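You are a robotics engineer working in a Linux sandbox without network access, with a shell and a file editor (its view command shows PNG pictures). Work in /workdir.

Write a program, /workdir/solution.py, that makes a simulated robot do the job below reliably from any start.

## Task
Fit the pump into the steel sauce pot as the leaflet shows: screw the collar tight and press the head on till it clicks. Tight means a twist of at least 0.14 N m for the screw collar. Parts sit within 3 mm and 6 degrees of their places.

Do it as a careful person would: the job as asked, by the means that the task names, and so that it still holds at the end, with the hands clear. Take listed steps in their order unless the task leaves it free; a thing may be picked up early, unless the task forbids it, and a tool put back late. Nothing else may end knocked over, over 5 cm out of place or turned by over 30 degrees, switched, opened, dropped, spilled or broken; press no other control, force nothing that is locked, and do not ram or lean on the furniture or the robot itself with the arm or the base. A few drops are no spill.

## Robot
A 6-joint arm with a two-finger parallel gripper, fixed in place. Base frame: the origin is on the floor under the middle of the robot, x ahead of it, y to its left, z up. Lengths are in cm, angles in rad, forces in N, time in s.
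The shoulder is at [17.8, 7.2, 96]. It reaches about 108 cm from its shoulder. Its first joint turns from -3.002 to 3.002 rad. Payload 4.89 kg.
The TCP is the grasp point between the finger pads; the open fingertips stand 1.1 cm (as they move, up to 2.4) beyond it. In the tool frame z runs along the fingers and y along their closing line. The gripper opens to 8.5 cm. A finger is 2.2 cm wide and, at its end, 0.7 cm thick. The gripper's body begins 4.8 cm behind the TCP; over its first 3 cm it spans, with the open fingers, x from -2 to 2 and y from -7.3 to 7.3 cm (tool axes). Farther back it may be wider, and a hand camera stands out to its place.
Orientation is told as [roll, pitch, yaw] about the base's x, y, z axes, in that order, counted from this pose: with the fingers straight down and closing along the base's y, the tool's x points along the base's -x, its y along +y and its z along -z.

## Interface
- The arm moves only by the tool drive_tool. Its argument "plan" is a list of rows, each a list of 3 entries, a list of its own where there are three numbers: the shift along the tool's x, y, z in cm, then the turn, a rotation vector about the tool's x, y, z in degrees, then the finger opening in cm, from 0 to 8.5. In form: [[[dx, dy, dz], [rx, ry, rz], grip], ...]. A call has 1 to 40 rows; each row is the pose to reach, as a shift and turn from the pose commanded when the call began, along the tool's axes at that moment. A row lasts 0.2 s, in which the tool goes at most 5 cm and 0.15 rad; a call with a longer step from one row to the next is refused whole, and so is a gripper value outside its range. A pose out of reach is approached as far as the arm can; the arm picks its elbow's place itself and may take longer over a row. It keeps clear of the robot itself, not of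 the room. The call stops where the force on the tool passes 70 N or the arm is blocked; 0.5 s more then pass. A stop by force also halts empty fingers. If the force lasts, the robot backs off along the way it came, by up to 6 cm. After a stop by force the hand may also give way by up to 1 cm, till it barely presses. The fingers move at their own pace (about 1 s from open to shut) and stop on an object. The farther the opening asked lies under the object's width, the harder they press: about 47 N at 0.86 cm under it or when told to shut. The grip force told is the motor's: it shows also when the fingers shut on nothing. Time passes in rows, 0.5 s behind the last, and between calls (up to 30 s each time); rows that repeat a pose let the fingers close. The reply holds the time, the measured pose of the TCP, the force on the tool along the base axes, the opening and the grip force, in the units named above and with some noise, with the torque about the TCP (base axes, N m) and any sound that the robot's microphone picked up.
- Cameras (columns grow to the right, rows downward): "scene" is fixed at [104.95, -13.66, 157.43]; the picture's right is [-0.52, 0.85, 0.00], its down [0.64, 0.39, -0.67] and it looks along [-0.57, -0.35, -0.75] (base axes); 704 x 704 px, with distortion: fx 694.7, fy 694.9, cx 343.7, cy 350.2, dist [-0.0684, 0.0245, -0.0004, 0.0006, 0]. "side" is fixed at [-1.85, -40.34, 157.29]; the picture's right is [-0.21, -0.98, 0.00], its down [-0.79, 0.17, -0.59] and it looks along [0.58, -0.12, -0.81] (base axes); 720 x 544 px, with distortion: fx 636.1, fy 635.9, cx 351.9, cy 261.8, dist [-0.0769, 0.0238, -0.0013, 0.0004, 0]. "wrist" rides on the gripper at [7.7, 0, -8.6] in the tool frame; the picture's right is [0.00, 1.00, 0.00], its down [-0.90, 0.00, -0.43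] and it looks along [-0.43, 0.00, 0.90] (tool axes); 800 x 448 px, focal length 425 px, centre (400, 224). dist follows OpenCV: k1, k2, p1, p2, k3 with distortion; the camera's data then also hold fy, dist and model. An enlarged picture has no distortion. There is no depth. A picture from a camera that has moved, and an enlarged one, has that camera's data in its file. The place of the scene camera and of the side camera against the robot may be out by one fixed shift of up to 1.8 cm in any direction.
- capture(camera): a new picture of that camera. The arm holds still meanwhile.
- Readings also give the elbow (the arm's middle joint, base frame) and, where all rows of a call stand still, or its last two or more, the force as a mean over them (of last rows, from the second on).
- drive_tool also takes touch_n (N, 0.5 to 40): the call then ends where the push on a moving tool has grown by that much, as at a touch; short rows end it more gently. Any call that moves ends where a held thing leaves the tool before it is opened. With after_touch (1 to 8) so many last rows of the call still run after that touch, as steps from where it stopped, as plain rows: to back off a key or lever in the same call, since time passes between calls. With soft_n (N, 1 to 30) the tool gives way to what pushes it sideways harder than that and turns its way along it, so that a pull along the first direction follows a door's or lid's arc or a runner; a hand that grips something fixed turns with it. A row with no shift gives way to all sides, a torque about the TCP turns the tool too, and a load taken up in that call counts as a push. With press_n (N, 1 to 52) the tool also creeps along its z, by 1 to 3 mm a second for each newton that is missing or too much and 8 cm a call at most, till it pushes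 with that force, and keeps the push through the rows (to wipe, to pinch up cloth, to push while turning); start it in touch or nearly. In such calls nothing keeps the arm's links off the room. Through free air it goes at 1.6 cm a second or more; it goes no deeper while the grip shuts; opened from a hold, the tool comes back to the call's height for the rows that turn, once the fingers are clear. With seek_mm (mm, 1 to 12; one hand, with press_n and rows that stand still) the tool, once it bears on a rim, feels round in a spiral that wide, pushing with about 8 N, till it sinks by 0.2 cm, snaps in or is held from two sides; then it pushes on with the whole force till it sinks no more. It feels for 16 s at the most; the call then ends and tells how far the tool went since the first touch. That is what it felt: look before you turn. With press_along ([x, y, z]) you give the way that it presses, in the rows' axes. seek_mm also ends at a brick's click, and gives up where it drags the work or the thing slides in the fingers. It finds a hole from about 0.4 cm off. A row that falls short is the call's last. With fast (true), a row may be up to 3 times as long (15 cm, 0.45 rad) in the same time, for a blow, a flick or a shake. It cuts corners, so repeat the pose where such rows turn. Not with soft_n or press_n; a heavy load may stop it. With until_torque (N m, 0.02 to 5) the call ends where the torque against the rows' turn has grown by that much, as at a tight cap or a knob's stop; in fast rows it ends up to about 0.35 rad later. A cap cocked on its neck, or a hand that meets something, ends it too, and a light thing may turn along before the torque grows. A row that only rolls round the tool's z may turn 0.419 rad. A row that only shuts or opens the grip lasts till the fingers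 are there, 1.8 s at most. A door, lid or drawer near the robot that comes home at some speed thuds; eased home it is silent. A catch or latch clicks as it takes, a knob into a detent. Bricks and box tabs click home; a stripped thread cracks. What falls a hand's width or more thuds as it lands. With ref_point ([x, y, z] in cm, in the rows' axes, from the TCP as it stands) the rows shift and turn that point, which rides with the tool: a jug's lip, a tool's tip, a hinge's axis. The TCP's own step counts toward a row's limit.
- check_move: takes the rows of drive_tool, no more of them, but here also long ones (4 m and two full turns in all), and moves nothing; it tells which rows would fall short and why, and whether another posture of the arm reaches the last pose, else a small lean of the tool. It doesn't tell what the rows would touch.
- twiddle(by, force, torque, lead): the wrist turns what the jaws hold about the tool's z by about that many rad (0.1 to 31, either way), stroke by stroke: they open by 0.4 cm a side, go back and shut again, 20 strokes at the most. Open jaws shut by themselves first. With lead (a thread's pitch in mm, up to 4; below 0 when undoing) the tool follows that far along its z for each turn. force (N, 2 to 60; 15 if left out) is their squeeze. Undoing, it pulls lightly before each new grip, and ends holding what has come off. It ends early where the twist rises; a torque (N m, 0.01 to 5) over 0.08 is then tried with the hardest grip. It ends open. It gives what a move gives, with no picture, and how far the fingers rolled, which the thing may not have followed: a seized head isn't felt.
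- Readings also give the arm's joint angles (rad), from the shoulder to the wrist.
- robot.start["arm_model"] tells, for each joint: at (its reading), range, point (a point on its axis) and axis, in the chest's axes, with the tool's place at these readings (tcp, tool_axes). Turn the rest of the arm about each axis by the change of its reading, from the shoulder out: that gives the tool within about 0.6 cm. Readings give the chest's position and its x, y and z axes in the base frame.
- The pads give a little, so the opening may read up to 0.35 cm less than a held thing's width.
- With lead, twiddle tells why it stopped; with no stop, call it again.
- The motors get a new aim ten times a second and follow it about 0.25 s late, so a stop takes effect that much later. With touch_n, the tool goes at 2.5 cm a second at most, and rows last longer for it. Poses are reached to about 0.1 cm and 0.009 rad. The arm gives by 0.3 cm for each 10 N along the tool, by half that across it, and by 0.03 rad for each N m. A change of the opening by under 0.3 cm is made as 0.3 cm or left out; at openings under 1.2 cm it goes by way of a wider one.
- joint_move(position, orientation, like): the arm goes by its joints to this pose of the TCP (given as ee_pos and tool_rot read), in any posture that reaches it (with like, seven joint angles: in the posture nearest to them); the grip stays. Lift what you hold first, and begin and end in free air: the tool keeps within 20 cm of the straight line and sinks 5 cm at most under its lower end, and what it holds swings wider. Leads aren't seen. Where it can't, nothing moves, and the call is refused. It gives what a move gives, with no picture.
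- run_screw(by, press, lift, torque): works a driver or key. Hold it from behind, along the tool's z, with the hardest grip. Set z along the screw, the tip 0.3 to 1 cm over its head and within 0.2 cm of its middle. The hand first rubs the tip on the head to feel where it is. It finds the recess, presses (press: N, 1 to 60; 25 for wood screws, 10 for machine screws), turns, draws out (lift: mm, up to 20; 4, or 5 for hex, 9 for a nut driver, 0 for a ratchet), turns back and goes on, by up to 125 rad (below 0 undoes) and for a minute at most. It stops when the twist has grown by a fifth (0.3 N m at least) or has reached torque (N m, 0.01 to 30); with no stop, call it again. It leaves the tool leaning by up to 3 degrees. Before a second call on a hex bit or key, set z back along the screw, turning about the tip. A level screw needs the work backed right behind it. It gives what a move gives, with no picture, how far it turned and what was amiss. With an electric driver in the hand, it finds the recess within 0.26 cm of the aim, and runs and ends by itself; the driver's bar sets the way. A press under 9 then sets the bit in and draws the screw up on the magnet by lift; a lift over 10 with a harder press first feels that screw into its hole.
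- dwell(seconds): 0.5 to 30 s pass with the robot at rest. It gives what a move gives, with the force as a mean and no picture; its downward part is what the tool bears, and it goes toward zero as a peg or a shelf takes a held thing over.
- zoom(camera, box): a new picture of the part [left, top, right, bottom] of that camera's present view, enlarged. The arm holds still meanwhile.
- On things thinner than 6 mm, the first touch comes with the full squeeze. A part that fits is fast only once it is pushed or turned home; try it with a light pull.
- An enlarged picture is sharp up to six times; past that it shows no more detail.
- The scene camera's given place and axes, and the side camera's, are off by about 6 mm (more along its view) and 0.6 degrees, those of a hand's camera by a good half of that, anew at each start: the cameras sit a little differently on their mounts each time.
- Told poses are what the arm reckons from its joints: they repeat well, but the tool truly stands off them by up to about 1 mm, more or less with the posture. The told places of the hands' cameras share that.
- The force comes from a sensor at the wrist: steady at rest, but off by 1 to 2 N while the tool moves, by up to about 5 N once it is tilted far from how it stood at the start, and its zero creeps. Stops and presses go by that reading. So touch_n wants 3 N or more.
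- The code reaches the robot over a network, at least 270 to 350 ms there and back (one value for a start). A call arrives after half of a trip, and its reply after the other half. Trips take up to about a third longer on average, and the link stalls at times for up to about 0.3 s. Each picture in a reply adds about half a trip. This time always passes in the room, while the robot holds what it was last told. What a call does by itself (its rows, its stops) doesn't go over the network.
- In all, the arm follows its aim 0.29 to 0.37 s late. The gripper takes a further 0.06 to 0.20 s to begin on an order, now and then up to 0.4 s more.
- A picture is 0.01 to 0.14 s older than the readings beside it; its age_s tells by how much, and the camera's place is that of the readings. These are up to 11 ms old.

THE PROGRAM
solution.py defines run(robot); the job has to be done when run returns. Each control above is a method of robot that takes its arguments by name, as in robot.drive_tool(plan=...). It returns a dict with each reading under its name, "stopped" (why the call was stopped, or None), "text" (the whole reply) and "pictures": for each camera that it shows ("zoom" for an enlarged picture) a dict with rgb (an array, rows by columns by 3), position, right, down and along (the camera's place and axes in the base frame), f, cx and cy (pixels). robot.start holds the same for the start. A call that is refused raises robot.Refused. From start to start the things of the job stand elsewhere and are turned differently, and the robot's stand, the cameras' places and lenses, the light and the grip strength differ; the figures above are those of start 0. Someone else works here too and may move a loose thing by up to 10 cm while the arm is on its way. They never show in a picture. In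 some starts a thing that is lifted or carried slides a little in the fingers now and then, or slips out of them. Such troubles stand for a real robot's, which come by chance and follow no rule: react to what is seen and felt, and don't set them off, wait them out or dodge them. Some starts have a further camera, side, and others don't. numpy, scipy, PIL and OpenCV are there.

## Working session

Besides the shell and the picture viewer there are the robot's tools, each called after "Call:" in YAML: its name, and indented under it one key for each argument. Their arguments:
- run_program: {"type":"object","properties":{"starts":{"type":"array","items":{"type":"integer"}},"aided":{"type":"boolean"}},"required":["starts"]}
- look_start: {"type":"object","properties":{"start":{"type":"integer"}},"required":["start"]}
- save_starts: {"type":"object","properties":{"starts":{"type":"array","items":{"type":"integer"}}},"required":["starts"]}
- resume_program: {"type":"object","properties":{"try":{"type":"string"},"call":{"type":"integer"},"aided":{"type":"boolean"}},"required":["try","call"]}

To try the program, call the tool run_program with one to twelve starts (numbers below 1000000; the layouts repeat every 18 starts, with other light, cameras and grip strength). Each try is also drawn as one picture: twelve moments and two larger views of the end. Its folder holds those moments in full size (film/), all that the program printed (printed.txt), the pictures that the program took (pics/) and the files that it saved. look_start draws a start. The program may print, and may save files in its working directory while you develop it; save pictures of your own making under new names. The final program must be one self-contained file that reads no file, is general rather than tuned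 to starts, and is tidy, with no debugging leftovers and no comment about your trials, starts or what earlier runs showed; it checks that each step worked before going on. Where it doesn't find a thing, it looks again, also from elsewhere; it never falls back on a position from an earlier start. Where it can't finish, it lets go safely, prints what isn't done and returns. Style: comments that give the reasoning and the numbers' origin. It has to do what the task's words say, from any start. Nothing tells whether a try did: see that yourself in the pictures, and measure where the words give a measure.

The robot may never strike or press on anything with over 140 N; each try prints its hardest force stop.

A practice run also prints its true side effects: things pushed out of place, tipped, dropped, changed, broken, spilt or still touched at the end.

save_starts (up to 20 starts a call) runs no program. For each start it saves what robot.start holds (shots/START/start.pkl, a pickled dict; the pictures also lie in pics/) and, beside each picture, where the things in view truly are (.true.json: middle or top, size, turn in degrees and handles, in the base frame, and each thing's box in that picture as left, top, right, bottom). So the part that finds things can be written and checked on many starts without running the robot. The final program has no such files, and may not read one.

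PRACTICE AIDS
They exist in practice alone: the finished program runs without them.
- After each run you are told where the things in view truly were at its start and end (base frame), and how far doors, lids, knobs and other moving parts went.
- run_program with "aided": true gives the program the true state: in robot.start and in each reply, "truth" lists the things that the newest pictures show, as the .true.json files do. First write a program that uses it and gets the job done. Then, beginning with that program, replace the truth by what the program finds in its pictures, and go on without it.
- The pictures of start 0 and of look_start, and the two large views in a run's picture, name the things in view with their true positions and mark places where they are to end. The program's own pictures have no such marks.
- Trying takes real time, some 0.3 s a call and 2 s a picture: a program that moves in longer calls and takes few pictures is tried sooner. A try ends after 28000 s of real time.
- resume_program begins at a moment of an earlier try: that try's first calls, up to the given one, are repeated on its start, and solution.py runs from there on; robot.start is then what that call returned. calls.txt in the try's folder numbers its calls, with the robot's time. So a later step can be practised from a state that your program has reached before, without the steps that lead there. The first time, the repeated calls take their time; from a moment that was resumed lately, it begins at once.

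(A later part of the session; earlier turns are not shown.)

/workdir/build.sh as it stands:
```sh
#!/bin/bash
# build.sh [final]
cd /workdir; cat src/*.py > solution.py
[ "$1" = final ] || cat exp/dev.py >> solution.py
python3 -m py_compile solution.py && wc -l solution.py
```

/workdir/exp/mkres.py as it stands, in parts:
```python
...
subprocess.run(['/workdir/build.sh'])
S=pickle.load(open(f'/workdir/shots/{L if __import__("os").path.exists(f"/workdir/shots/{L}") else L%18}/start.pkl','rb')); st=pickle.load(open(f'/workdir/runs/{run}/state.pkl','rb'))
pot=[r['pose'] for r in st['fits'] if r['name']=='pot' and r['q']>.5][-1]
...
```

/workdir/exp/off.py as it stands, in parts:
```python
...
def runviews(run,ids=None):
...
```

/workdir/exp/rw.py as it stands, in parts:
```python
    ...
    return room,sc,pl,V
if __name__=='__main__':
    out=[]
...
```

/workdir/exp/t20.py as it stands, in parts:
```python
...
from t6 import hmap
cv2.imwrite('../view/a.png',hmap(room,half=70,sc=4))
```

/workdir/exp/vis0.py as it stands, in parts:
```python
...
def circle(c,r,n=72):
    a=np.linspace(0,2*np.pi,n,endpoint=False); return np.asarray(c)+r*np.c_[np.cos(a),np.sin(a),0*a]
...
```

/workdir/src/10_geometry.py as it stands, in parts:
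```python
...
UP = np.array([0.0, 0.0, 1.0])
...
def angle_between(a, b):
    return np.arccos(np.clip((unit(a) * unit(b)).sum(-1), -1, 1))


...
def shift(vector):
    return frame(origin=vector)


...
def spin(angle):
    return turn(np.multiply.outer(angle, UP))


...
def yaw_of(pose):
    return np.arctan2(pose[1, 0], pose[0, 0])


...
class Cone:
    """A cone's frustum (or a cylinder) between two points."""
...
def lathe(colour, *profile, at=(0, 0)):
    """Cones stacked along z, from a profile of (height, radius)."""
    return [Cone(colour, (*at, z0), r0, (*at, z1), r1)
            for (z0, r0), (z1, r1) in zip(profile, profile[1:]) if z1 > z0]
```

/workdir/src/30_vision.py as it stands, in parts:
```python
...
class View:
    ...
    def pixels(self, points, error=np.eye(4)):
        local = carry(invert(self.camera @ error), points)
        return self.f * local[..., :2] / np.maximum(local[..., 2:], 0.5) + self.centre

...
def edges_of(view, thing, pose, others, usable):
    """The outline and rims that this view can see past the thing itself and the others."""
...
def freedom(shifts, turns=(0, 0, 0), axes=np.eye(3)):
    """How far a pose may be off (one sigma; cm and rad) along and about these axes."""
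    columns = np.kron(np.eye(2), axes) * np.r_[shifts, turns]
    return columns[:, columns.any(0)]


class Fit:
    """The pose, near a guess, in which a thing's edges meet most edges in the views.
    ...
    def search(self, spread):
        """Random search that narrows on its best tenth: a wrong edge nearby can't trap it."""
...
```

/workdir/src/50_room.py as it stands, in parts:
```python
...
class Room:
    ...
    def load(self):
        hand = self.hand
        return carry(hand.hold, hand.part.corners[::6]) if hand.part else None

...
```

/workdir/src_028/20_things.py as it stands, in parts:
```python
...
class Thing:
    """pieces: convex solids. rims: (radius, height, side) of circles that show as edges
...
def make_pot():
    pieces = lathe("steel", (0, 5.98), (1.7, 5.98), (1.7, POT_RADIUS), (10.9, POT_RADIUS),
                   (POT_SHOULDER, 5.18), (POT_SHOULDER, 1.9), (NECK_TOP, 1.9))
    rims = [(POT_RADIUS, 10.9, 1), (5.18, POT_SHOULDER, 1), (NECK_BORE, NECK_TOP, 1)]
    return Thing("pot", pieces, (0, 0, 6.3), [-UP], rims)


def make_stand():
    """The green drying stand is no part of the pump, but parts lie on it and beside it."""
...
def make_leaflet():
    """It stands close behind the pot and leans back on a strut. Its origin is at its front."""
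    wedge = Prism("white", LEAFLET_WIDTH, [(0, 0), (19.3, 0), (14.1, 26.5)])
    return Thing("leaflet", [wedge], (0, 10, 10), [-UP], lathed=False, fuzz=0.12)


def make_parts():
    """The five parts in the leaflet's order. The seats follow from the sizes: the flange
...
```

```bash
cd /workdir
sed -n 1,128p src/20_things.py | grep -v '^$' | cut -c1-110; grep -n "^def edges_of" -A42 src/30_vision.py; cat exp/t32.py | head -30
```

```text
# --------------------------------------------------------------------------------------
# The things. Sizes (cm) are measured from their outlines in enlarged pictures. Each has
# its origin in the middle of its lower end and its z up, as in the finished pump.
# --------------------------------------------------------------------------------------
NECK_TOP, NECK_BORE = 12.6, 1.45
POT_RADIUS, POT_SHOULDER = 5.47, 11.2
BARREL_LENGTH, BARREL_TOP = 11.2, NECK_TOP + 1.6
PLUNGER_LENGTH, STEM_TOP = 6.55, NECK_TOP + 5.78
PLATE_TOP, LEAFLET_WIDTH = 1.0, 42.0
LABEL_HALF_ANGLE, LABEL_HEIGHTS = 44, np.linspace(4.4, 8.5, 14)     # degrees; cm over the table
class Thing:
    """pieces: convex solids. rims: (radius, height, side) of circles that show as edges
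    from above (side 1) or below (-1). rests: the directions, in its own frame, that can
    point down when it lies still. middle: the centre of its outline. fuzz: by how much its
    seen edges stray from that outline."""
    def __init__(self, name, pieces, middle, rests, rims=(), lathed=True, fuzz=0.035):
        self.name, self.pieces, self.rims, self.lathed = name, pieces, rims, lathed
        self.fuzz = fuzz
        self.middle = np.array(middle, float)
        self.corners = np.concatenate([piece.corners for piece in pieces])
        self.size = norm(self.corners - self.middle).max()
        self.colours = sorted({piece.colour for piece in pieces})
        self.rests = [self.resting(down) for down in rests]
        self.pose, self.fitted = None, False
    def resting(self, down):
        """Its pose on the plane z = 0, with its middle over the origin."""
        pose = aligning(unit(down), -UP) @ shift(-self.middle)
        return shift(-UP * carry(pose, self.corners)[:, 2].min()) @ pose
    def hulls(self, pose, colour=None):
        return [carry(pose, piece.corners) for piece in self.pieces
                if colour in (None, piece.colour)]
    def distance(self, points, pose):
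        local = carry(invert(pose), points)
        return np.min([piece.distance(local) for piece in self.pieces], 0)
    def landmarks(self, pose):
        """A few points spread over it, to aim the camera at."""
        return carry(pose, [self.middle] + [piece.corners.mean(0) for piece in self.pieces])
    @property
    def centre(self):
        return carry(self.pose, self.middle)
class Part(Thing):
    """A pump part. On its way down into the pot, its origin passes these heights over the
    table: entry, where its lower end reaches what is there; narrows, where the fit gets
    close; landing, where it comes to bear (None if it has to be let fall); seat, at the end.
    grips: (radius, bottom, top, reach) of each straight stretch that the pads may take;
    they must not go down the part farther than `reach`. most_lean: how far the hand may
    lean (degrees) while it fits the part. perches: ways to set it down, told like the rests,
    from which it settles by itself. leads: poses in which the last survey may have seen it."""
    def __init__(self, name, pieces, middle, rests, grips, entry, narrows, landing, seat,
                 most_lean=55, perches=(), **more):
        super().__init__(name, pieces, middle, rests, **more)
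        self.entry, self.narrows, self.landing, self.seat = entry, narrows, landing, seat
        self.grips, self.most_lean = grips, np.radians(most_lean)
        self.perches = [self.resting(down) for down in perches]
        self.skin = np.concatenate([piece.skin(0.5) for piece in pieces])
        self.leads, self.attempts = [], 0
def lying(tilt, azimuth=0.0):
    """The down direction of a part whose axis is tilted so far from upright (degrees)."""
    return heading(np.radians(azimuth), np.radians(180 - tilt))
def make_pot():
    pieces = lathe("steel", (0, 5.98), (1.7, 5.98), (1.7, POT_RADIUS), (10.9, POT_RADIUS),
                   (POT_SHOULDER, 5.18), (POT_SHOULDER, 1.9), (NECK_TOP, 1.9))
    rims = [(POT_RADIUS, 10.9, 1), (5.18, POT_SHOULDER, 1), (NECK_BORE, NECK_TOP, 1)]
    return Thing("pot", pieces, (0, 0, 6.3), [-UP], rims)
def make_stand():
    """The green drying stand is no part of the pump, but parts lie on it and beside it."""
    posts = [(-4.75, 1.4, 2.2), (-0.2, 0.5, 2.3), (4.95, 0.9, 4.5)]
    pieces = [Box("green", (-7.5, 7.5), (-4, 4), (0, PLATE_TOP))]
    for x, radius, top in posts:
        pieces += lathe("green", (PLATE_TOP, radius), (top, radius), at=(x, 0))
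    return Thing("stand", pieces, (0, 0, 0.5), [-UP], lathed=False)
def make_leaflet():
    """It stands close behind the pot and leans back on a strut. Its origin is at its front."""
    wedge = Prism("white", LEAFLET_WIDTH, [(0, 0), (19.3, 0), (14.1, 26.5)])
    return Thing("leaflet", [wedge], (0, 10, 10), [-UP], lathed=False, fuzz=0.12)
def make_parts():
    """The five parts in the leaflet's order. The seats follow from the sizes: the flange
    lies on the neck, the spring on the barrel's floor, the plunger on the spring."""
    barrel = Part(
        "barrel",
        lathe("white", (0, 0.4), (4, 0.4), (4.8, 1.26), (9.6, 1.26), (9.6, 1.74),
              (9.9, 1.74), (9.9, 1.26), (BARREL_LENGTH, 1.26)),
        (0, 0, 6.5), [lying(84.4)],
        [(1.26, 9.9, BARREL_LENGTH, 10.12), (1.26, 4.8, 9.6, 5.5), (0.4, 0, 4, 0.3)],
        entry=NECK_TOP, narrows=[NECK_TOP - 4.7], landing=NECK_TOP - 9.6, seat=NECK_TOP - 9.6,
        rims=[(1.03, BARREL_LENGTH, 1)])
    spring = Part(
        "spring", lathe("wire", (0.06, 0.76), (3.54, 0.76)),
        (0, 0, 1.8), [-UP, lying(90)], [(0.78, 0, 3.6, 1.9), (0.78, 0, 3.6, 1.3)],
        entry=BARREL_TOP, narrows=[BARREL_TOP], landing=None, seat=NECK_TOP - 4.4, fuzz=0.08)
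    plunger = Part(
        "plunger",
        lathe("red", (0, 0.75), (0.15, 0.89), (1.8, 0.89))
        + lathe("white", (1.8, 0.495), (PLUNGER_LENGTH, 0.495)),
        (0, 0, 2.6), [-UP, lying(94.8)], [(0.5, 1.8, 6.5, 4.0), (0.9, 0.15, 1.8, 0.3)],
        entry=BARREL_TOP, narrows=[BARREL_TOP], landing=NECK_TOP - 0.8, seat=NECK_TOP - 0.8)
    # The collar's hole meets the stem 3 cm after its skirt has; the thread is 0.6 cm deep.
    collar = Part(
        "collar", lathe("brown", (0, 2.45), (3.1, 2.45), (3.35, 2.24)),
        (0, 0, 1.7), [-UP, lying(90), UP], [(2.45, 0, 3.1, 1.2)],
        entry=STEM_TOP, narrows=[STEM_TOP - 3.0, NECK_TOP + 0.1], landing=NECK_TOP - 0.7,
        seat=NECK_TOP - 1.3, rims=[(0.57, 3.35, 1), (2.05, 0, -1), (2.45, 0, -1)], fuzz=0.05)
    spout = [Cone("brown", (1, 0, 1.95), 0.37, (5, 0, 1.84), 0.37),
             Cone("brown", (5, 0, 1.84), 0.37, (6.15, 0, 0.41), 0.37)]
    # The head is pressed on, which wants an upright hand. The shallow grips, one on each side
290:def edges_of(view, thing, pose, others, usable):
291-    """The outline and rims that this view can see past the thing itself and the others."""
292-    spacing = max(0.15, thing.size / 30)
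293-    eye = view.camera[:3, 3]
294-    edges = [outline_of(view, thing.hulls(pose), spacing * view.scale(carry(pose, thing.middle)))]
295-    for radius, height, side in thing.rims:
296-        if side * (carry(invert(pose), eye)[2] - height) > 0:
297-            points = carry(pose, ring(radius, height, int(2 * np.pi * radius / spacing) + 16))
298-            pixels = view.pixels(points)
299-            tangents = unit(np.roll(pixels, 1, 0) - np.roll(pixels, -1, 0))
300-            edges.append((points, tangents[:, ::-1] * [1, -1]))
301-    points, normals = (np.concatenate(column) for column in zip(*edges))
302-    # Each line of sight is tried from 0.1 to 12 cm out, in growing steps.
303-    rays = points[:, None] + unit(eye - points)[:, None] * (0.1 * 1.45 ** np.arange(14))[:, None]
304-    seen = view.read(usable, view.pixels(points))
305-    for blocker, place in [(thing, pose)] + [(other, other.pose) for other in others]:
306-        seen &= blocker.distance(rays, place).min(1) > -0.03
307-    return points[seen], normals[seen]
308-
309-
310-def steps_across(image, pixels, normals, reach, scale):
311-    """Along each normal, the four clearest steps in the image: offsets (cm) and weights."""
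312-    offsets = np.arange(-int(reach * scale) - 3, int(reach * scale) + 4)
313-    lines = pixels[:, None] + normals[:, None] * offsets[:, None]
314-    along = normals[:, None, ::-1] * [1, -1]
315-    profile = np.mean([sample(image, lines + k * along) for k in (-1.5, 0, 1.5)], 0)
316-    profile = profile.reshape(*lines.shape[:2], -1)
317-    strength = norm(profile[:, 2:] - profile[:, :-2])
318-    before, here, after = strength[:, :-2], strength[:, 1:-1], strength[:, 2:]
319-    peaks = np.where((here >= before) & (here > after), here, 0)
320-    places = offsets[2:-2] + 0.5 * (before - after) / np.minimum(before - 2 * here + after, -1e-6)
321-    best = np.argsort(-peaks, 1)[:, :4]
322-    # Grain makes steps of about 0.02; a faint true edge 0.06.
323-    return (np.take_along_axis(places, best, 1) / scale,
324-            ramp(np.take_along_axis(peaks, best, 1), 0.02, 0.1))
325-
326-
327-def freedom(shifts, turns=(0, 0, 0), axes=np.eye(3)):
328-    """How far a pose may be off (one sigma; cm and rad) along and about these axes."""
329-    columns = np.kron(np.eye(2), axes) * np.r_[shifts, turns]
330-    return columns[:, columns.any(0)]
331-
332-
from world import *
import copy
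cases=pickle.load(open('cases.pkl','rb')); part,of=int(sys.argv[1]),int(sys.argv[2]); names=sys.argv[3] if len(sys.argv)>3 else None
S=pickle.load(open('/workdir/shots/0/start.pkl','rb')); hand=Hand(FakeRobot(S)); room=Room(hand); sc=Scout(room,S)
T={t.name:t for t in (room.stand,room.leaflet,*room.pump)}; ok=n=0; Q=[]; t0=time.time()
for k,c in list(enumerate(cases))[part::of]:
    if names and c['name'] not in names: continue
    if c['name']=='barrel' and c['truth']['tilt']==84 and k%8>1: continue
    eye,V,st=runviews(c['run'],c['views']); vs=[V[i] for i in c['views']]; room.table=st['table']
    for t in T.values(): t.pose=None; t.fitted=False
    for nme,p in c['others']: T[nme].pose=p
    for t in room.parts: t.fitted=room.over_pot(t,1)
    p=T[c['name']]; ctr=np.array(c['truth']['centre']); t=time.time()
    found=sc.search_near(p,ctr,vs) or sc.search_near(p,ctr,vs[-1:])
    r=any(sc.measure(p,poses,vs) for _,poses in found[:2]); n+=1
    if r:
        err=norm(carry(p.pose,(p.corners.max(0)+p.corners.min(0))/2)-ctr); tilt=np.degrees(angle_between(p.pose[:3,2],UP))
        good=err<0.3 and min(abs(tilt-c['truth']['tilt']),abs(180-tilt-c['truth']['tilt']) if p.name=='spring' else 99)<7
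    if r and good: ok+=1
    else: print(k,c['run'],c['views'],c['name'],'tilt',c['truth']['tilt'],'z',ctr[2],f'WRONG err{err:.2f} tilt{tilt:.0f}' if r else f'missed found{len(found)}',f'{time.time()-t:.0f}s',flush=True)
print(ok,'of',n,f'{time.time()-t0:.0f}s')
```

```bash
cd /workdir/exp && grep -n "def runviews" -A12 world.py; head -8 world.py; cat > t41.py <<'E'
from world import *
C=[]
for d in sorted(glob.glob('/workdir/runs/02[35]_*')):
    run=d.split('/')[-1]; st=pickle.load(open(d+'/state.pkl','rb'))
    F=[f for f in st['fits'] if f['name']=='head' and f['q']>.7]
    held=[f for f in F if f['held']][-2:-1]; pot=[f for f in F if not f['held'] and f['pose'][2,3]>90][-3:-2]; tab=[f for f in F if not f['held'] and abs(f['pose'][2,3]-74)<.2 and len(f['views'])>1][-1:]
    for kind,fs in (('held',held),('pot',pot),('table',tab)):
        for f in fs:
            eye,V,_=runviews(run,f['views']); vs=[V[i] for i in f['views']]
            tr=[t for t in pickle.load(open(d+f"/v{f['views'][-1]:03d}.pkl",'rb'))['truth'] if 'head' in t['name']]
            C.append(dict(run=run,kind=kind,f=f,truth=tr[0]))
pickle.dump(C,open('heads.pkl','wb')); print(len(C))
head=make_parts()[4]; tiles=[]
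for c in [c for c in C if c['kind']=='held' and c['truth']['tilt']==0][:3]+[c for c in C if c['kind']=='pot'][:3]:
    f=c['f']; eye,V,_=runviews(c['run'],f['views']); v=V[f['views'][-1]]
    pose=f['guess'] if c['kind']=='held' else f['pose']
    P,_=edges_of(v,head,pose,[],v.past_fingers); px=v.pixels(P); lo=px.min(0)-12; size=(px.max(0)+12-lo).max(); lo=(px.min(0)+px.max(0)-size)/2; s=500/size
    im=cv2.warpAffine(v.rgb,np.array([[s,0,-lo[0]*s],[0,s,-lo[1]*s]]),(500,500),flags=cv2.INTER_CUBIC); im=(255*(im/255)**.6).astype(np.uint8)
    for p in (px-lo)*s: cv2.circle(im,tuple(np.round(p).astype(int)),1,(255,255,0),-1)
    tiles.append(im)
cv2.imwrite('../view/a.png',np.vstack([np.hstack(tiles[:3]),np.hstack(tiles[3:])])[...,::-1])
E
cd .. && ./build.sh final && cd exp && python t41.py
```

```text
from off import *
class FakeRobot:
    def __init__(s,start): s.start=start
def world(L):
    """Room of layout L with things placed from the survey pictures and snapped to the truth."""
    S=pickle.load(open(f'/workdir/shots/{L}/start.pkl','rb')); hand=Hand(FakeRobot(S)); room=Room(hand); sc=Scout(room,S)
    eye,views=survey(L); room.table=74.0
    f=f'/workdir/exp/cache{L}.pkl'
2385 solution.py
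47Traceback (most recent call last):
  File "/workdir/exp/t41.py", line 21, in <module>
    cv2.imwrite('../view/a.png',np.vstack([np.hstack(tiles[:3]),np.hstack(tiles[3:])])[...,::-1])
                                                                ~~~~~~~~~^^^^^^^^^^^
    return _nx.concatenate(arrs, 1, dtype=dtype, casting=casting)
           ~~~~~~~~~~~~~~~^^^^^^^^^^^^^^^^^^^^^^^^^^^^^^^^^^^^^^^
ValueError: need at least one array to concatenate
```

View /workdir/view/a.png

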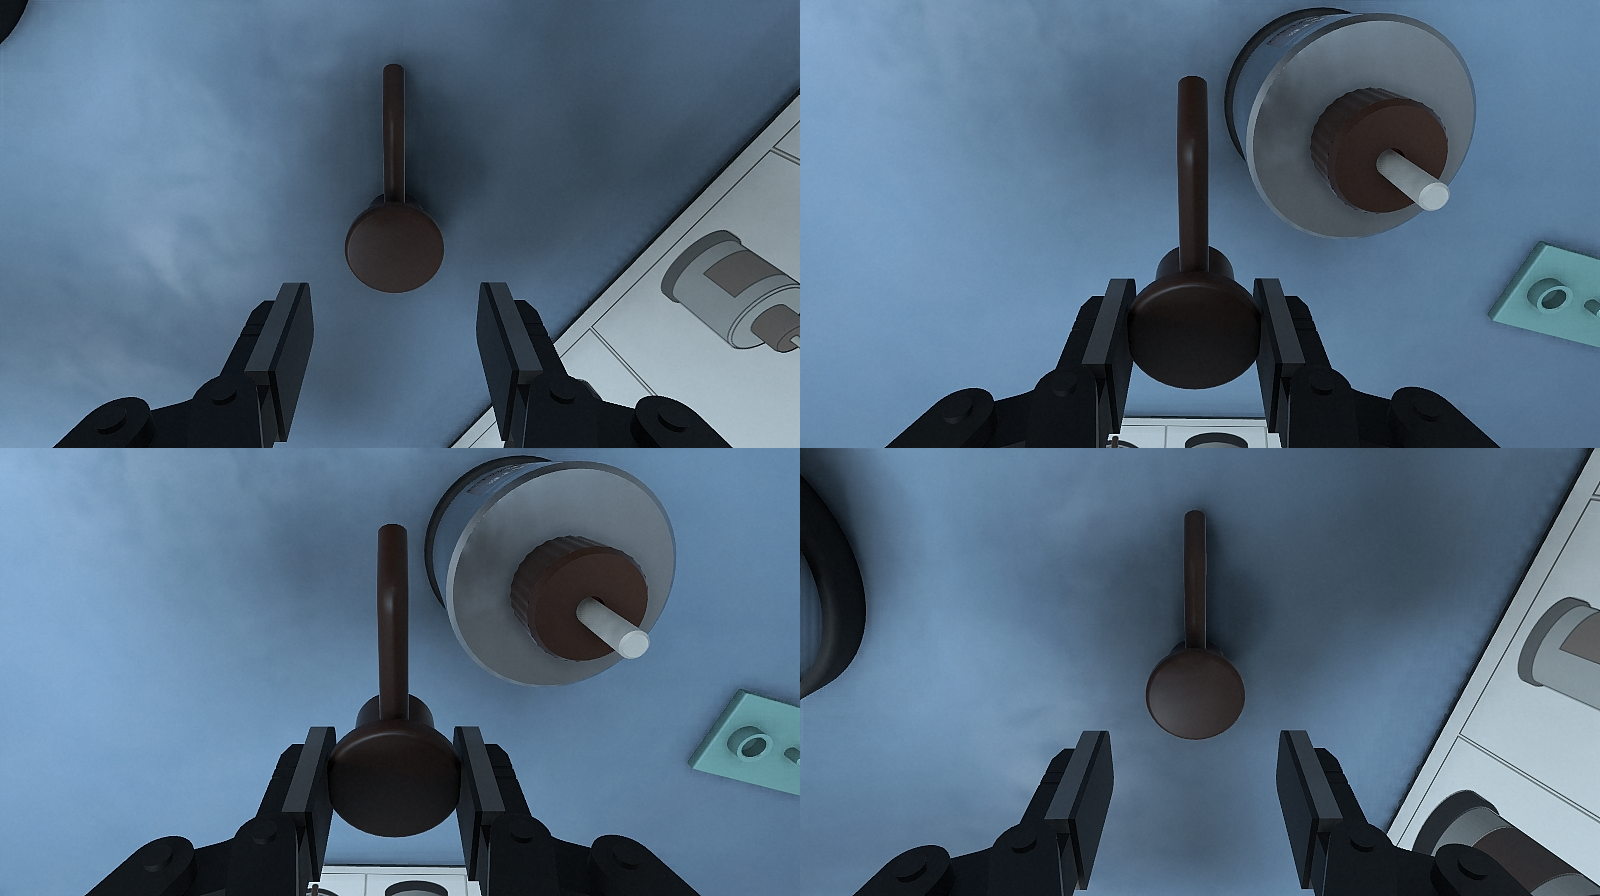

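```bash
cd /workdir/exp && sed -i "s/f\['pose'\]\[2,3\]>90\]\[-3:-2\]/f['pose'][2,3]>90][-1:]/" t41.py && python t41.py
```

```text
71
```

View /workdir/view/a.png

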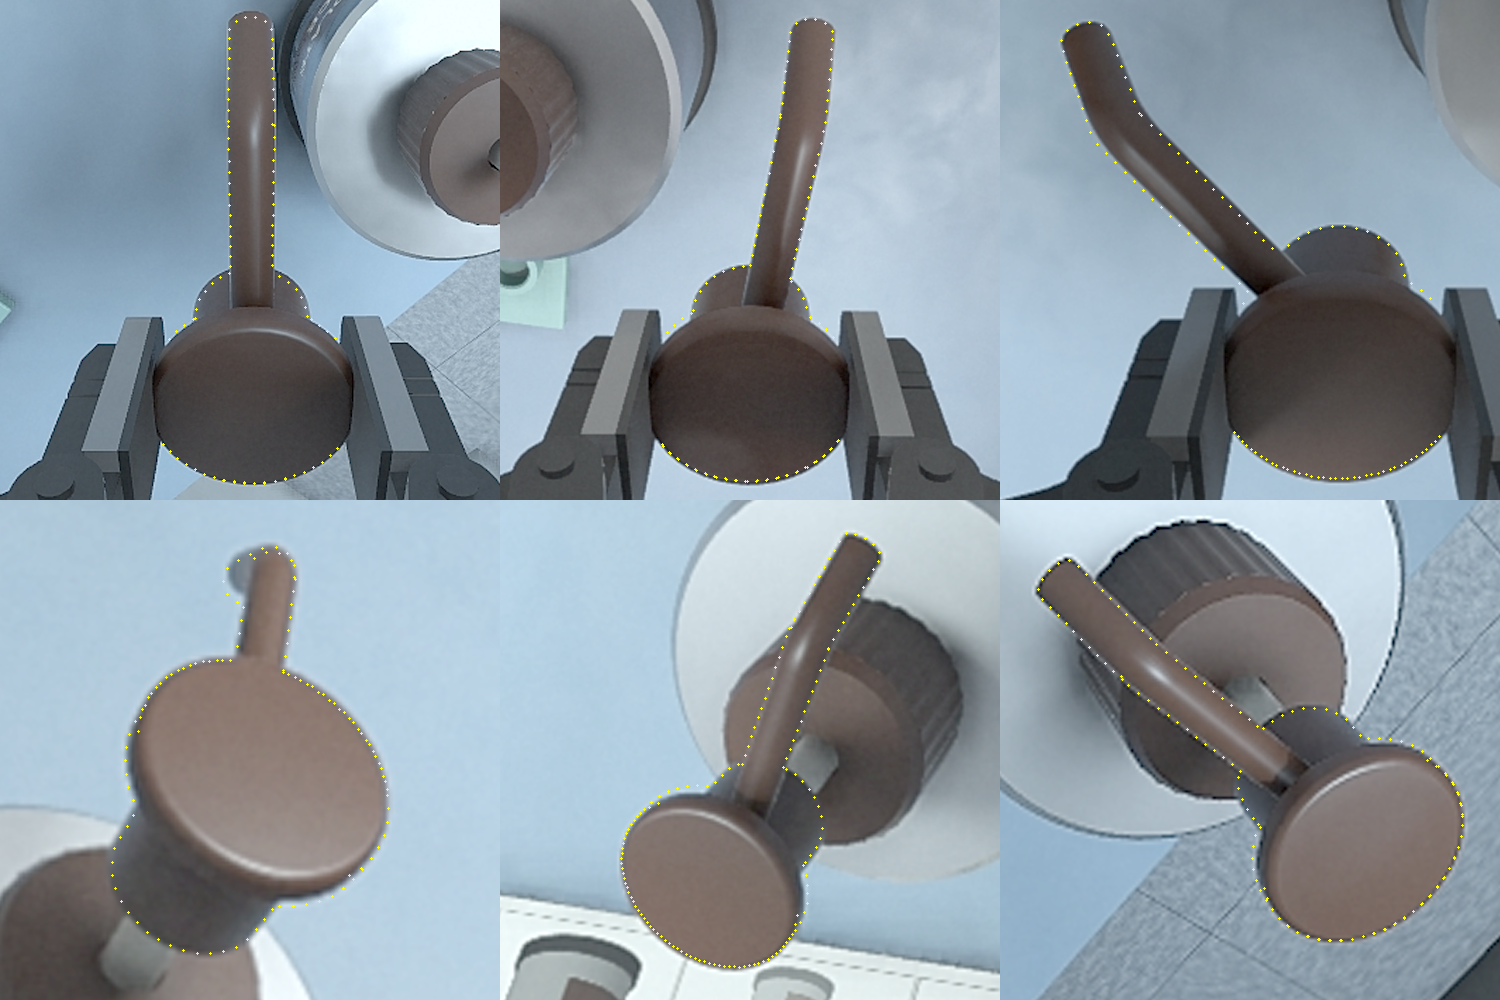

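```bash
cd /workdir/exp && nproc; cat > t42.py <<'E'
from world import *
import multiprocessing as mp
cv2.setNumThreads(1)
C=pickle.load(open('heads.pkl','rb'))
T={t.name:t for t in (make_pot(),make_stand(),make_leaflet(),*make_parts())}
import copy
for c in C:
    f=c['f']; eye,V,_=runviews(c['run'],f['views']); c['v']=[V[i] for i in f['views']]
    c['o']=[]
    for n,p in f['others']:
        o=copy.copy(T[n]); o.pose=p; c['o'].append(o)
def model(p):
    rb,z0,r0,z1,rc,z2,z3,r3,rs,a,bx,bz,cx,cz=p
    sp=[Cone("brown",(1,0,a),rs,(bx,0,bz),rs),Cone("brown",(bx,0,bz),rs,(cx,0,cz),rs)]
    return Thing('head',lathe("brown",(0,rb),(z0,rb),(z0,r0),(z1,rc),(z2,rc),(z3,r3))+sp,(0.7,0,1.9),[-UP],lathed=False)
P0=np.array([1.24,2.4,1.88,2.6,1.88,2.9,3.1,1.67,.37,1.95,5,1.84,6.15,.41])
G=[c for c in C if c['truth']['tilt']==0]
def one(a):
    k,p=a; c=G[k]; f=c['f']; m=model(p)
    if c['kind']=='held': return Fit(m,f['guess'],c['v'],f['free'],pivot=f['pivot'],held=True,reach=.3).quality
    g=shift(f['pose'][:3,3])@spin(yaw_of(f['pose']))
    return Fit(m,g,c['v'],freedom((.1,.1,.1 if c['kind']=='pot' else .02),(0,0,.03)),[],reach=.3).quality
def tilt(a):
    k,p=a; c=C[k]; f=c['f']; m=model(p)
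    if c['kind']=='held':
        ax=c['v'][0].tool[:3,:3]
        A=Fit(m,f['guess'],c['v'],f['free'],pivot=f['pivot'],held=True); B=Fit(m,f['guess'],c['v'],freedom((0.35, 0.02, 0.35), (.08, 0.14, .08), ax),pivot=f['pivot'],held=True)
        return f"{c['truth']['tilt']}:{np.degrees(angle_between(B.pose[:3,2],UP)):.1f}({100*(B.quality-A.quality):.0f})"
    if c['kind']=='pot':
        B=Fit(m,f['guess'],c['v'],f['free'],c['o'],pivot=f['pivot']); return f"{c['truth']['tilt']}:{np.degrees(angle_between(B.pose[:3,2],UP)):.1f}"
if __name__=='__main__':
  with mp.Pool() as pool:
    def score(p): return np.mean(pool.map(one,[(k,p) for k in range(len(G))]))
    def rep(p):
        r=pool.map(tilt,[(k,p) for k in range(len(C))])
        for kind in('held','pot'): print(kind,*[x for x,c in zip(r,C) if c['kind']==kind],flush=True)
    if len(sys.argv)>1: p=np.array(eval(sys.argv[1])); print(score(p)); rep(p); sys.exit()
    p=P0.copy(); t=time.time(); s=score(p); print(len(G),s,time.time()-t,flush=True); rep(p)
    for step in (.06,.04,.03,.02):
        for i in range(len(p)):
            for d in (step,-step):
                d*=(.4 if i in(0,4,8) else 1); moved=False
                while True:
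                    q=p.copy(); q[i]+=d; u=score(q)
                    if u>s+.0004: p,s,moved=q,u,True
                    else: break
                if moved: break
        print(s,p.round(3).tolist(),flush=True)
    rep(p)
E
export OMP_NUM_THREADS=1 OPENBLAS_NUM_THREADS=1; timeout 3000 python t42.py
```

```text
2
48 0.8102673065620077 2.9304516315460205
held 27:26.1(9) 1:0.7(2) 0:2.8(8) 0:2.1(4) 0:2.6(4) 5:6.7(19) 12:14.2(6) 0:2.1(5) 1:2.6(3) 2:2.4(8) 1:2.3(3) 1:1.7(3) 1:2.7(5) 0:2.2(4) 0:2.2(3) 1:2.2(5) 2:4.1(10) 1:2.7(5) 0:2.5(4) 5:4.8(17) 4:4.4(12) 5:5.2(19) 0:2.3(4)
pot 0:1.6 0:0.8 0:0.8 2:0.9 1:2.3 1:1.0 0:2.0 0:1.3 0:0.3 1:3.3 1:2.2 0:0.6 0:0.9 0:0.7 0:1.0 0:0.7 0:1.4 0:0.3 1:0.9 0:0.4 1:1.8 0:0.5 0:0.7 2:1.5
0.8858253492465179 [1.264, 2.64, 1.88, 2.6, 1.88, 2.96, 3.1, 1.67, 0.346, 1.89, 5.0, 1.84, 6.21, 0.47]
0.9073411992661885 [1.264, 2.64, 1.88, 2.64, 1.864, 2.96, 3.1, 1.67, 0.346, 1.85, 4.92, 1.84, 6.17, 0.47]
0.909883445971046 [1.264, 2.64, 1.88, 2.64, 1.864, 2.96, 3.1, 1.67, 0.358, 1.85, 4.92, 1.84, 6.17, 0.47]
0.9103186857089544 [1.264, 2.66, 1.88, 2.64, 1.864, 2.96, 3.1, 1.67, 0.358, 1.85, 4.92, 1.84, 6.17, 0.47]
held 27:27.1(1) 1:1.2(1) 0:0.4(3) 0:0.5(1) 0:0.7(1) 5:5.4(18) 12:11.5(4) 0:0.7(3) 1:0.5(1) 2:1.9(17) 1:0.7(1) 1:0.9(2) 1:0.8(2) 0:0.2(1) 0:0.6(2) 1:0.6(2) 2:2.1(13) 1:0.5(1) 0:0.6(0) 5:4.7(23) 4:4.2(18) 5:5.7(22) 0:0.5(1)
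pot 0:0.9 0:0.5 0:0.3 2:1.8 1:1.8 1:1.2 0:0.7 0:0.8 0:0.1 1:1.9 1:1.1 0:0.0 0:0.5 0:0.4 0:0.4 0:0.2 0:0.0 0:0.1 1:0.9 0:3.8 1:0.6 0:0.3 0:0.2 2:2.1
```

```bash
cd /workdir && for p in barrel spring plunger collar; do echo -n "$p: "; grep -h -A3 "> measure_hold" runs/02[35]*/log.txt | grep "fit $p" | python3 -c "
import sys,re,numpy as np
L=[re.search(r'q([\d.]+).*?tilt([\d.]+).*TRUE err \[(.*?)\] tilt (\d+)',l) for l in sys.stdin]
for a,b in zip(L[::2],L[1::2]):
    if a and b: print(f'{a[4]}:{float(a[2]):.0f}/{float(b[2]):.1f}({float(a[1])*100:.0f}+{100*(float(b[1])-float(a[1])):.0f})',end=' ')
print()"; done; for r in 023 025; do for d in runs/${r}_*; do echo -n "$(grep -c '> sight' $d/log.txt)/$(grep -c '> insert' $d/log.txt) "; done; done
```

```text
barrel: 44:44/44.5(91+1) 0:0/0.4(83+-8) 44:44/44.2(92+1) 0:1/0.6(80+2) 44:44/43.4(93+2) 0:1/1.2(77+-3) 0:1/1.2(74+1) 0:1/44.3(80+16) 44:44/1.1(96+-18) 0:1/44.0(79+17) 44:44/0.2(98+-28) 0:0/44.5(80+11) 45:44/0.6(92+-22) 0:1/44.6(76+21) 45:45/0.6(98+-31) 0:1/43.9(66+30) 44:44/0.9(97+-16) 0:1/44.5(79+13) 44:45/0.3(94+-20) 0:0/44.7(69+24) 45:45/1.5(95+-10) 0:2/44.0(73+18) 44:45/0.4(96+-20) 0:0/44.2(82+14) 44:44/0.7(97+-9) 0:1/43.9(74+17) 44:44/0.9(91+-14) 0:1/44.5(72+21) 44:45/0.3(95+-17) 0:0/44.3(80+15) 43:44/0.3(97+-26) 0:0/44.0(77+14) 44:44/0.8(92+-19) 0:1/44.8(72+22) 45:46/0.7(97+-23) 0:1/44.7(69+28) 45:45/0.4(97+-21) 0:0/58.0(78+18) 58:59/0.4(99+-19) 0:0/44.3(77+18) 45:44/0.6(98+-29) 0:1/44.3(67+27) 44:45/0.6(95+-13) 0:1/43.4(67+21) 43:43/0.7(97+-17) 0:1/44.3(62+30) 44:45/0.9(94+-24) 0:1/44.6(72+17) 45:46/1.1(94+-11) 
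spring: 0:0/2.1(86+3) 1:0/1.3(73+2) 0:0/8.8(47+21) 30:26/25.2(60+7) 29:26/25.6(67+-1) 29:26/25.9(66+-3) 0:0/2.4(94+3) 1:0/2.0(97+3) 0:0/6.7(50+16) 0:0/2.5(94+3) 1:0/2.4(92+1) 1:0/1.1(94+0) 29:29/30.7(87+-1) 12:12/12.4(97+1) 26:26/27.1(95+2) 1:0/2.0(44+2) 0:0/1.8(93+1) 1:0/3.0(96+3) 1:0/0.3(94+1) 1:0/1.7(97+2) 1:1/2.5(70+4) 1:0/2.3(96+3) 1:0/2.0(81+1) 1:0/2.0(96+4) 23:25/23.7(97+1) 32:32/32.4(97+1) 12:12/11.3(99+0) 
plunger: 1:0/0.2(98+1) 0:0/0.1(88+-2) 12:12/12.2(98+1) 0:0/0.5(59+29) 12:12/11.9(99+0) 0:2/1.9(79+11) 29:29/29.3(98+1) 0:0/0.7(93+-8) 1:0/1.1(86+13) 0:0/0.8(72+12) 1:0/0.8(95+4) 0:3/1.3(94+-1) 0:0/0.1(97+3) 0:0/0.2(96+-1) 0:0/0.1(97+1) 0:2/0.1(98+-12) 13:12/12.8(98+1) 0:0/0.3(93+-11) 1:0/0.7(96+2) 0:2/2.1(68+17) 12:12/12.1(97+2) 0:1/0.8(91+-10) 0:0/0.1(95+4) 0:1/0.6(88+-8) 0:0/0.8(95+3) 0:0/0.5(92+-1) 0:0/0.8(95+3) 0:0/0.7(85+-8) 0:0/0.8(96+3) 0:0/0.3(92+-7) 0:0/0.1(96+3) 0:1/0.9(90+3) 0:0/0.2(97+2) 0:0/0.3(95+-3) 0:0/0.4(88+3) 1:1/0.5(98+-4) 0:0/0.3(91+6) 0:0/0.6(99+-19) 0:0/0.4(81+18) 1:0/0.4(99+-19) 0:0/11.6(87+8) 12:12/0.2(98+-25) 0:0/28.8(81+14) 29:28/0.1(97+-4) 0:0/0.8(86+-6) 1:0/0.5(98+-17) 0:0/11.9(84+14) 12:12/0.0(99+-6) 
collar: 1:1/0.8(93+1) 0:0/0.4(94+1) 1:0/0.6(97+0) 23:25/24.1(75+21) 0:0/0.1(93+3) 1:0/0.8(96+0) 0:0/0.5(95+1) 2:0/1.8(84+10) 1:0/0.5(92+1) 1:0/0.9(83+13) 0:0/0.7(94+2) 12:12/11.9(94+1) 1:0/0.6(95+0) 1:0/1.2(92+4) 2:0/2.3(82+14) 12:12/12.4(97+1) 1:0/0.4(95+1) 1:1/1.4(94+1) 2:0/1.5(89+3) 0:0/0.3(94+2) 0:0/0.4(96+0) 1:0/1.0(92+3) 0:0/0.5(94+0) 1:1/1.4(93+3) 12:12/11.8(96+1) 
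5/5 5/5 8/5 5/5 5/5 7/7 5/5 5/5 5/5 5/5 5/5 5/5 5/5 5/5 5/5 5/5 6/5 5/5 5/5 5/5 6/6 5/5 5/5 5/5 
```

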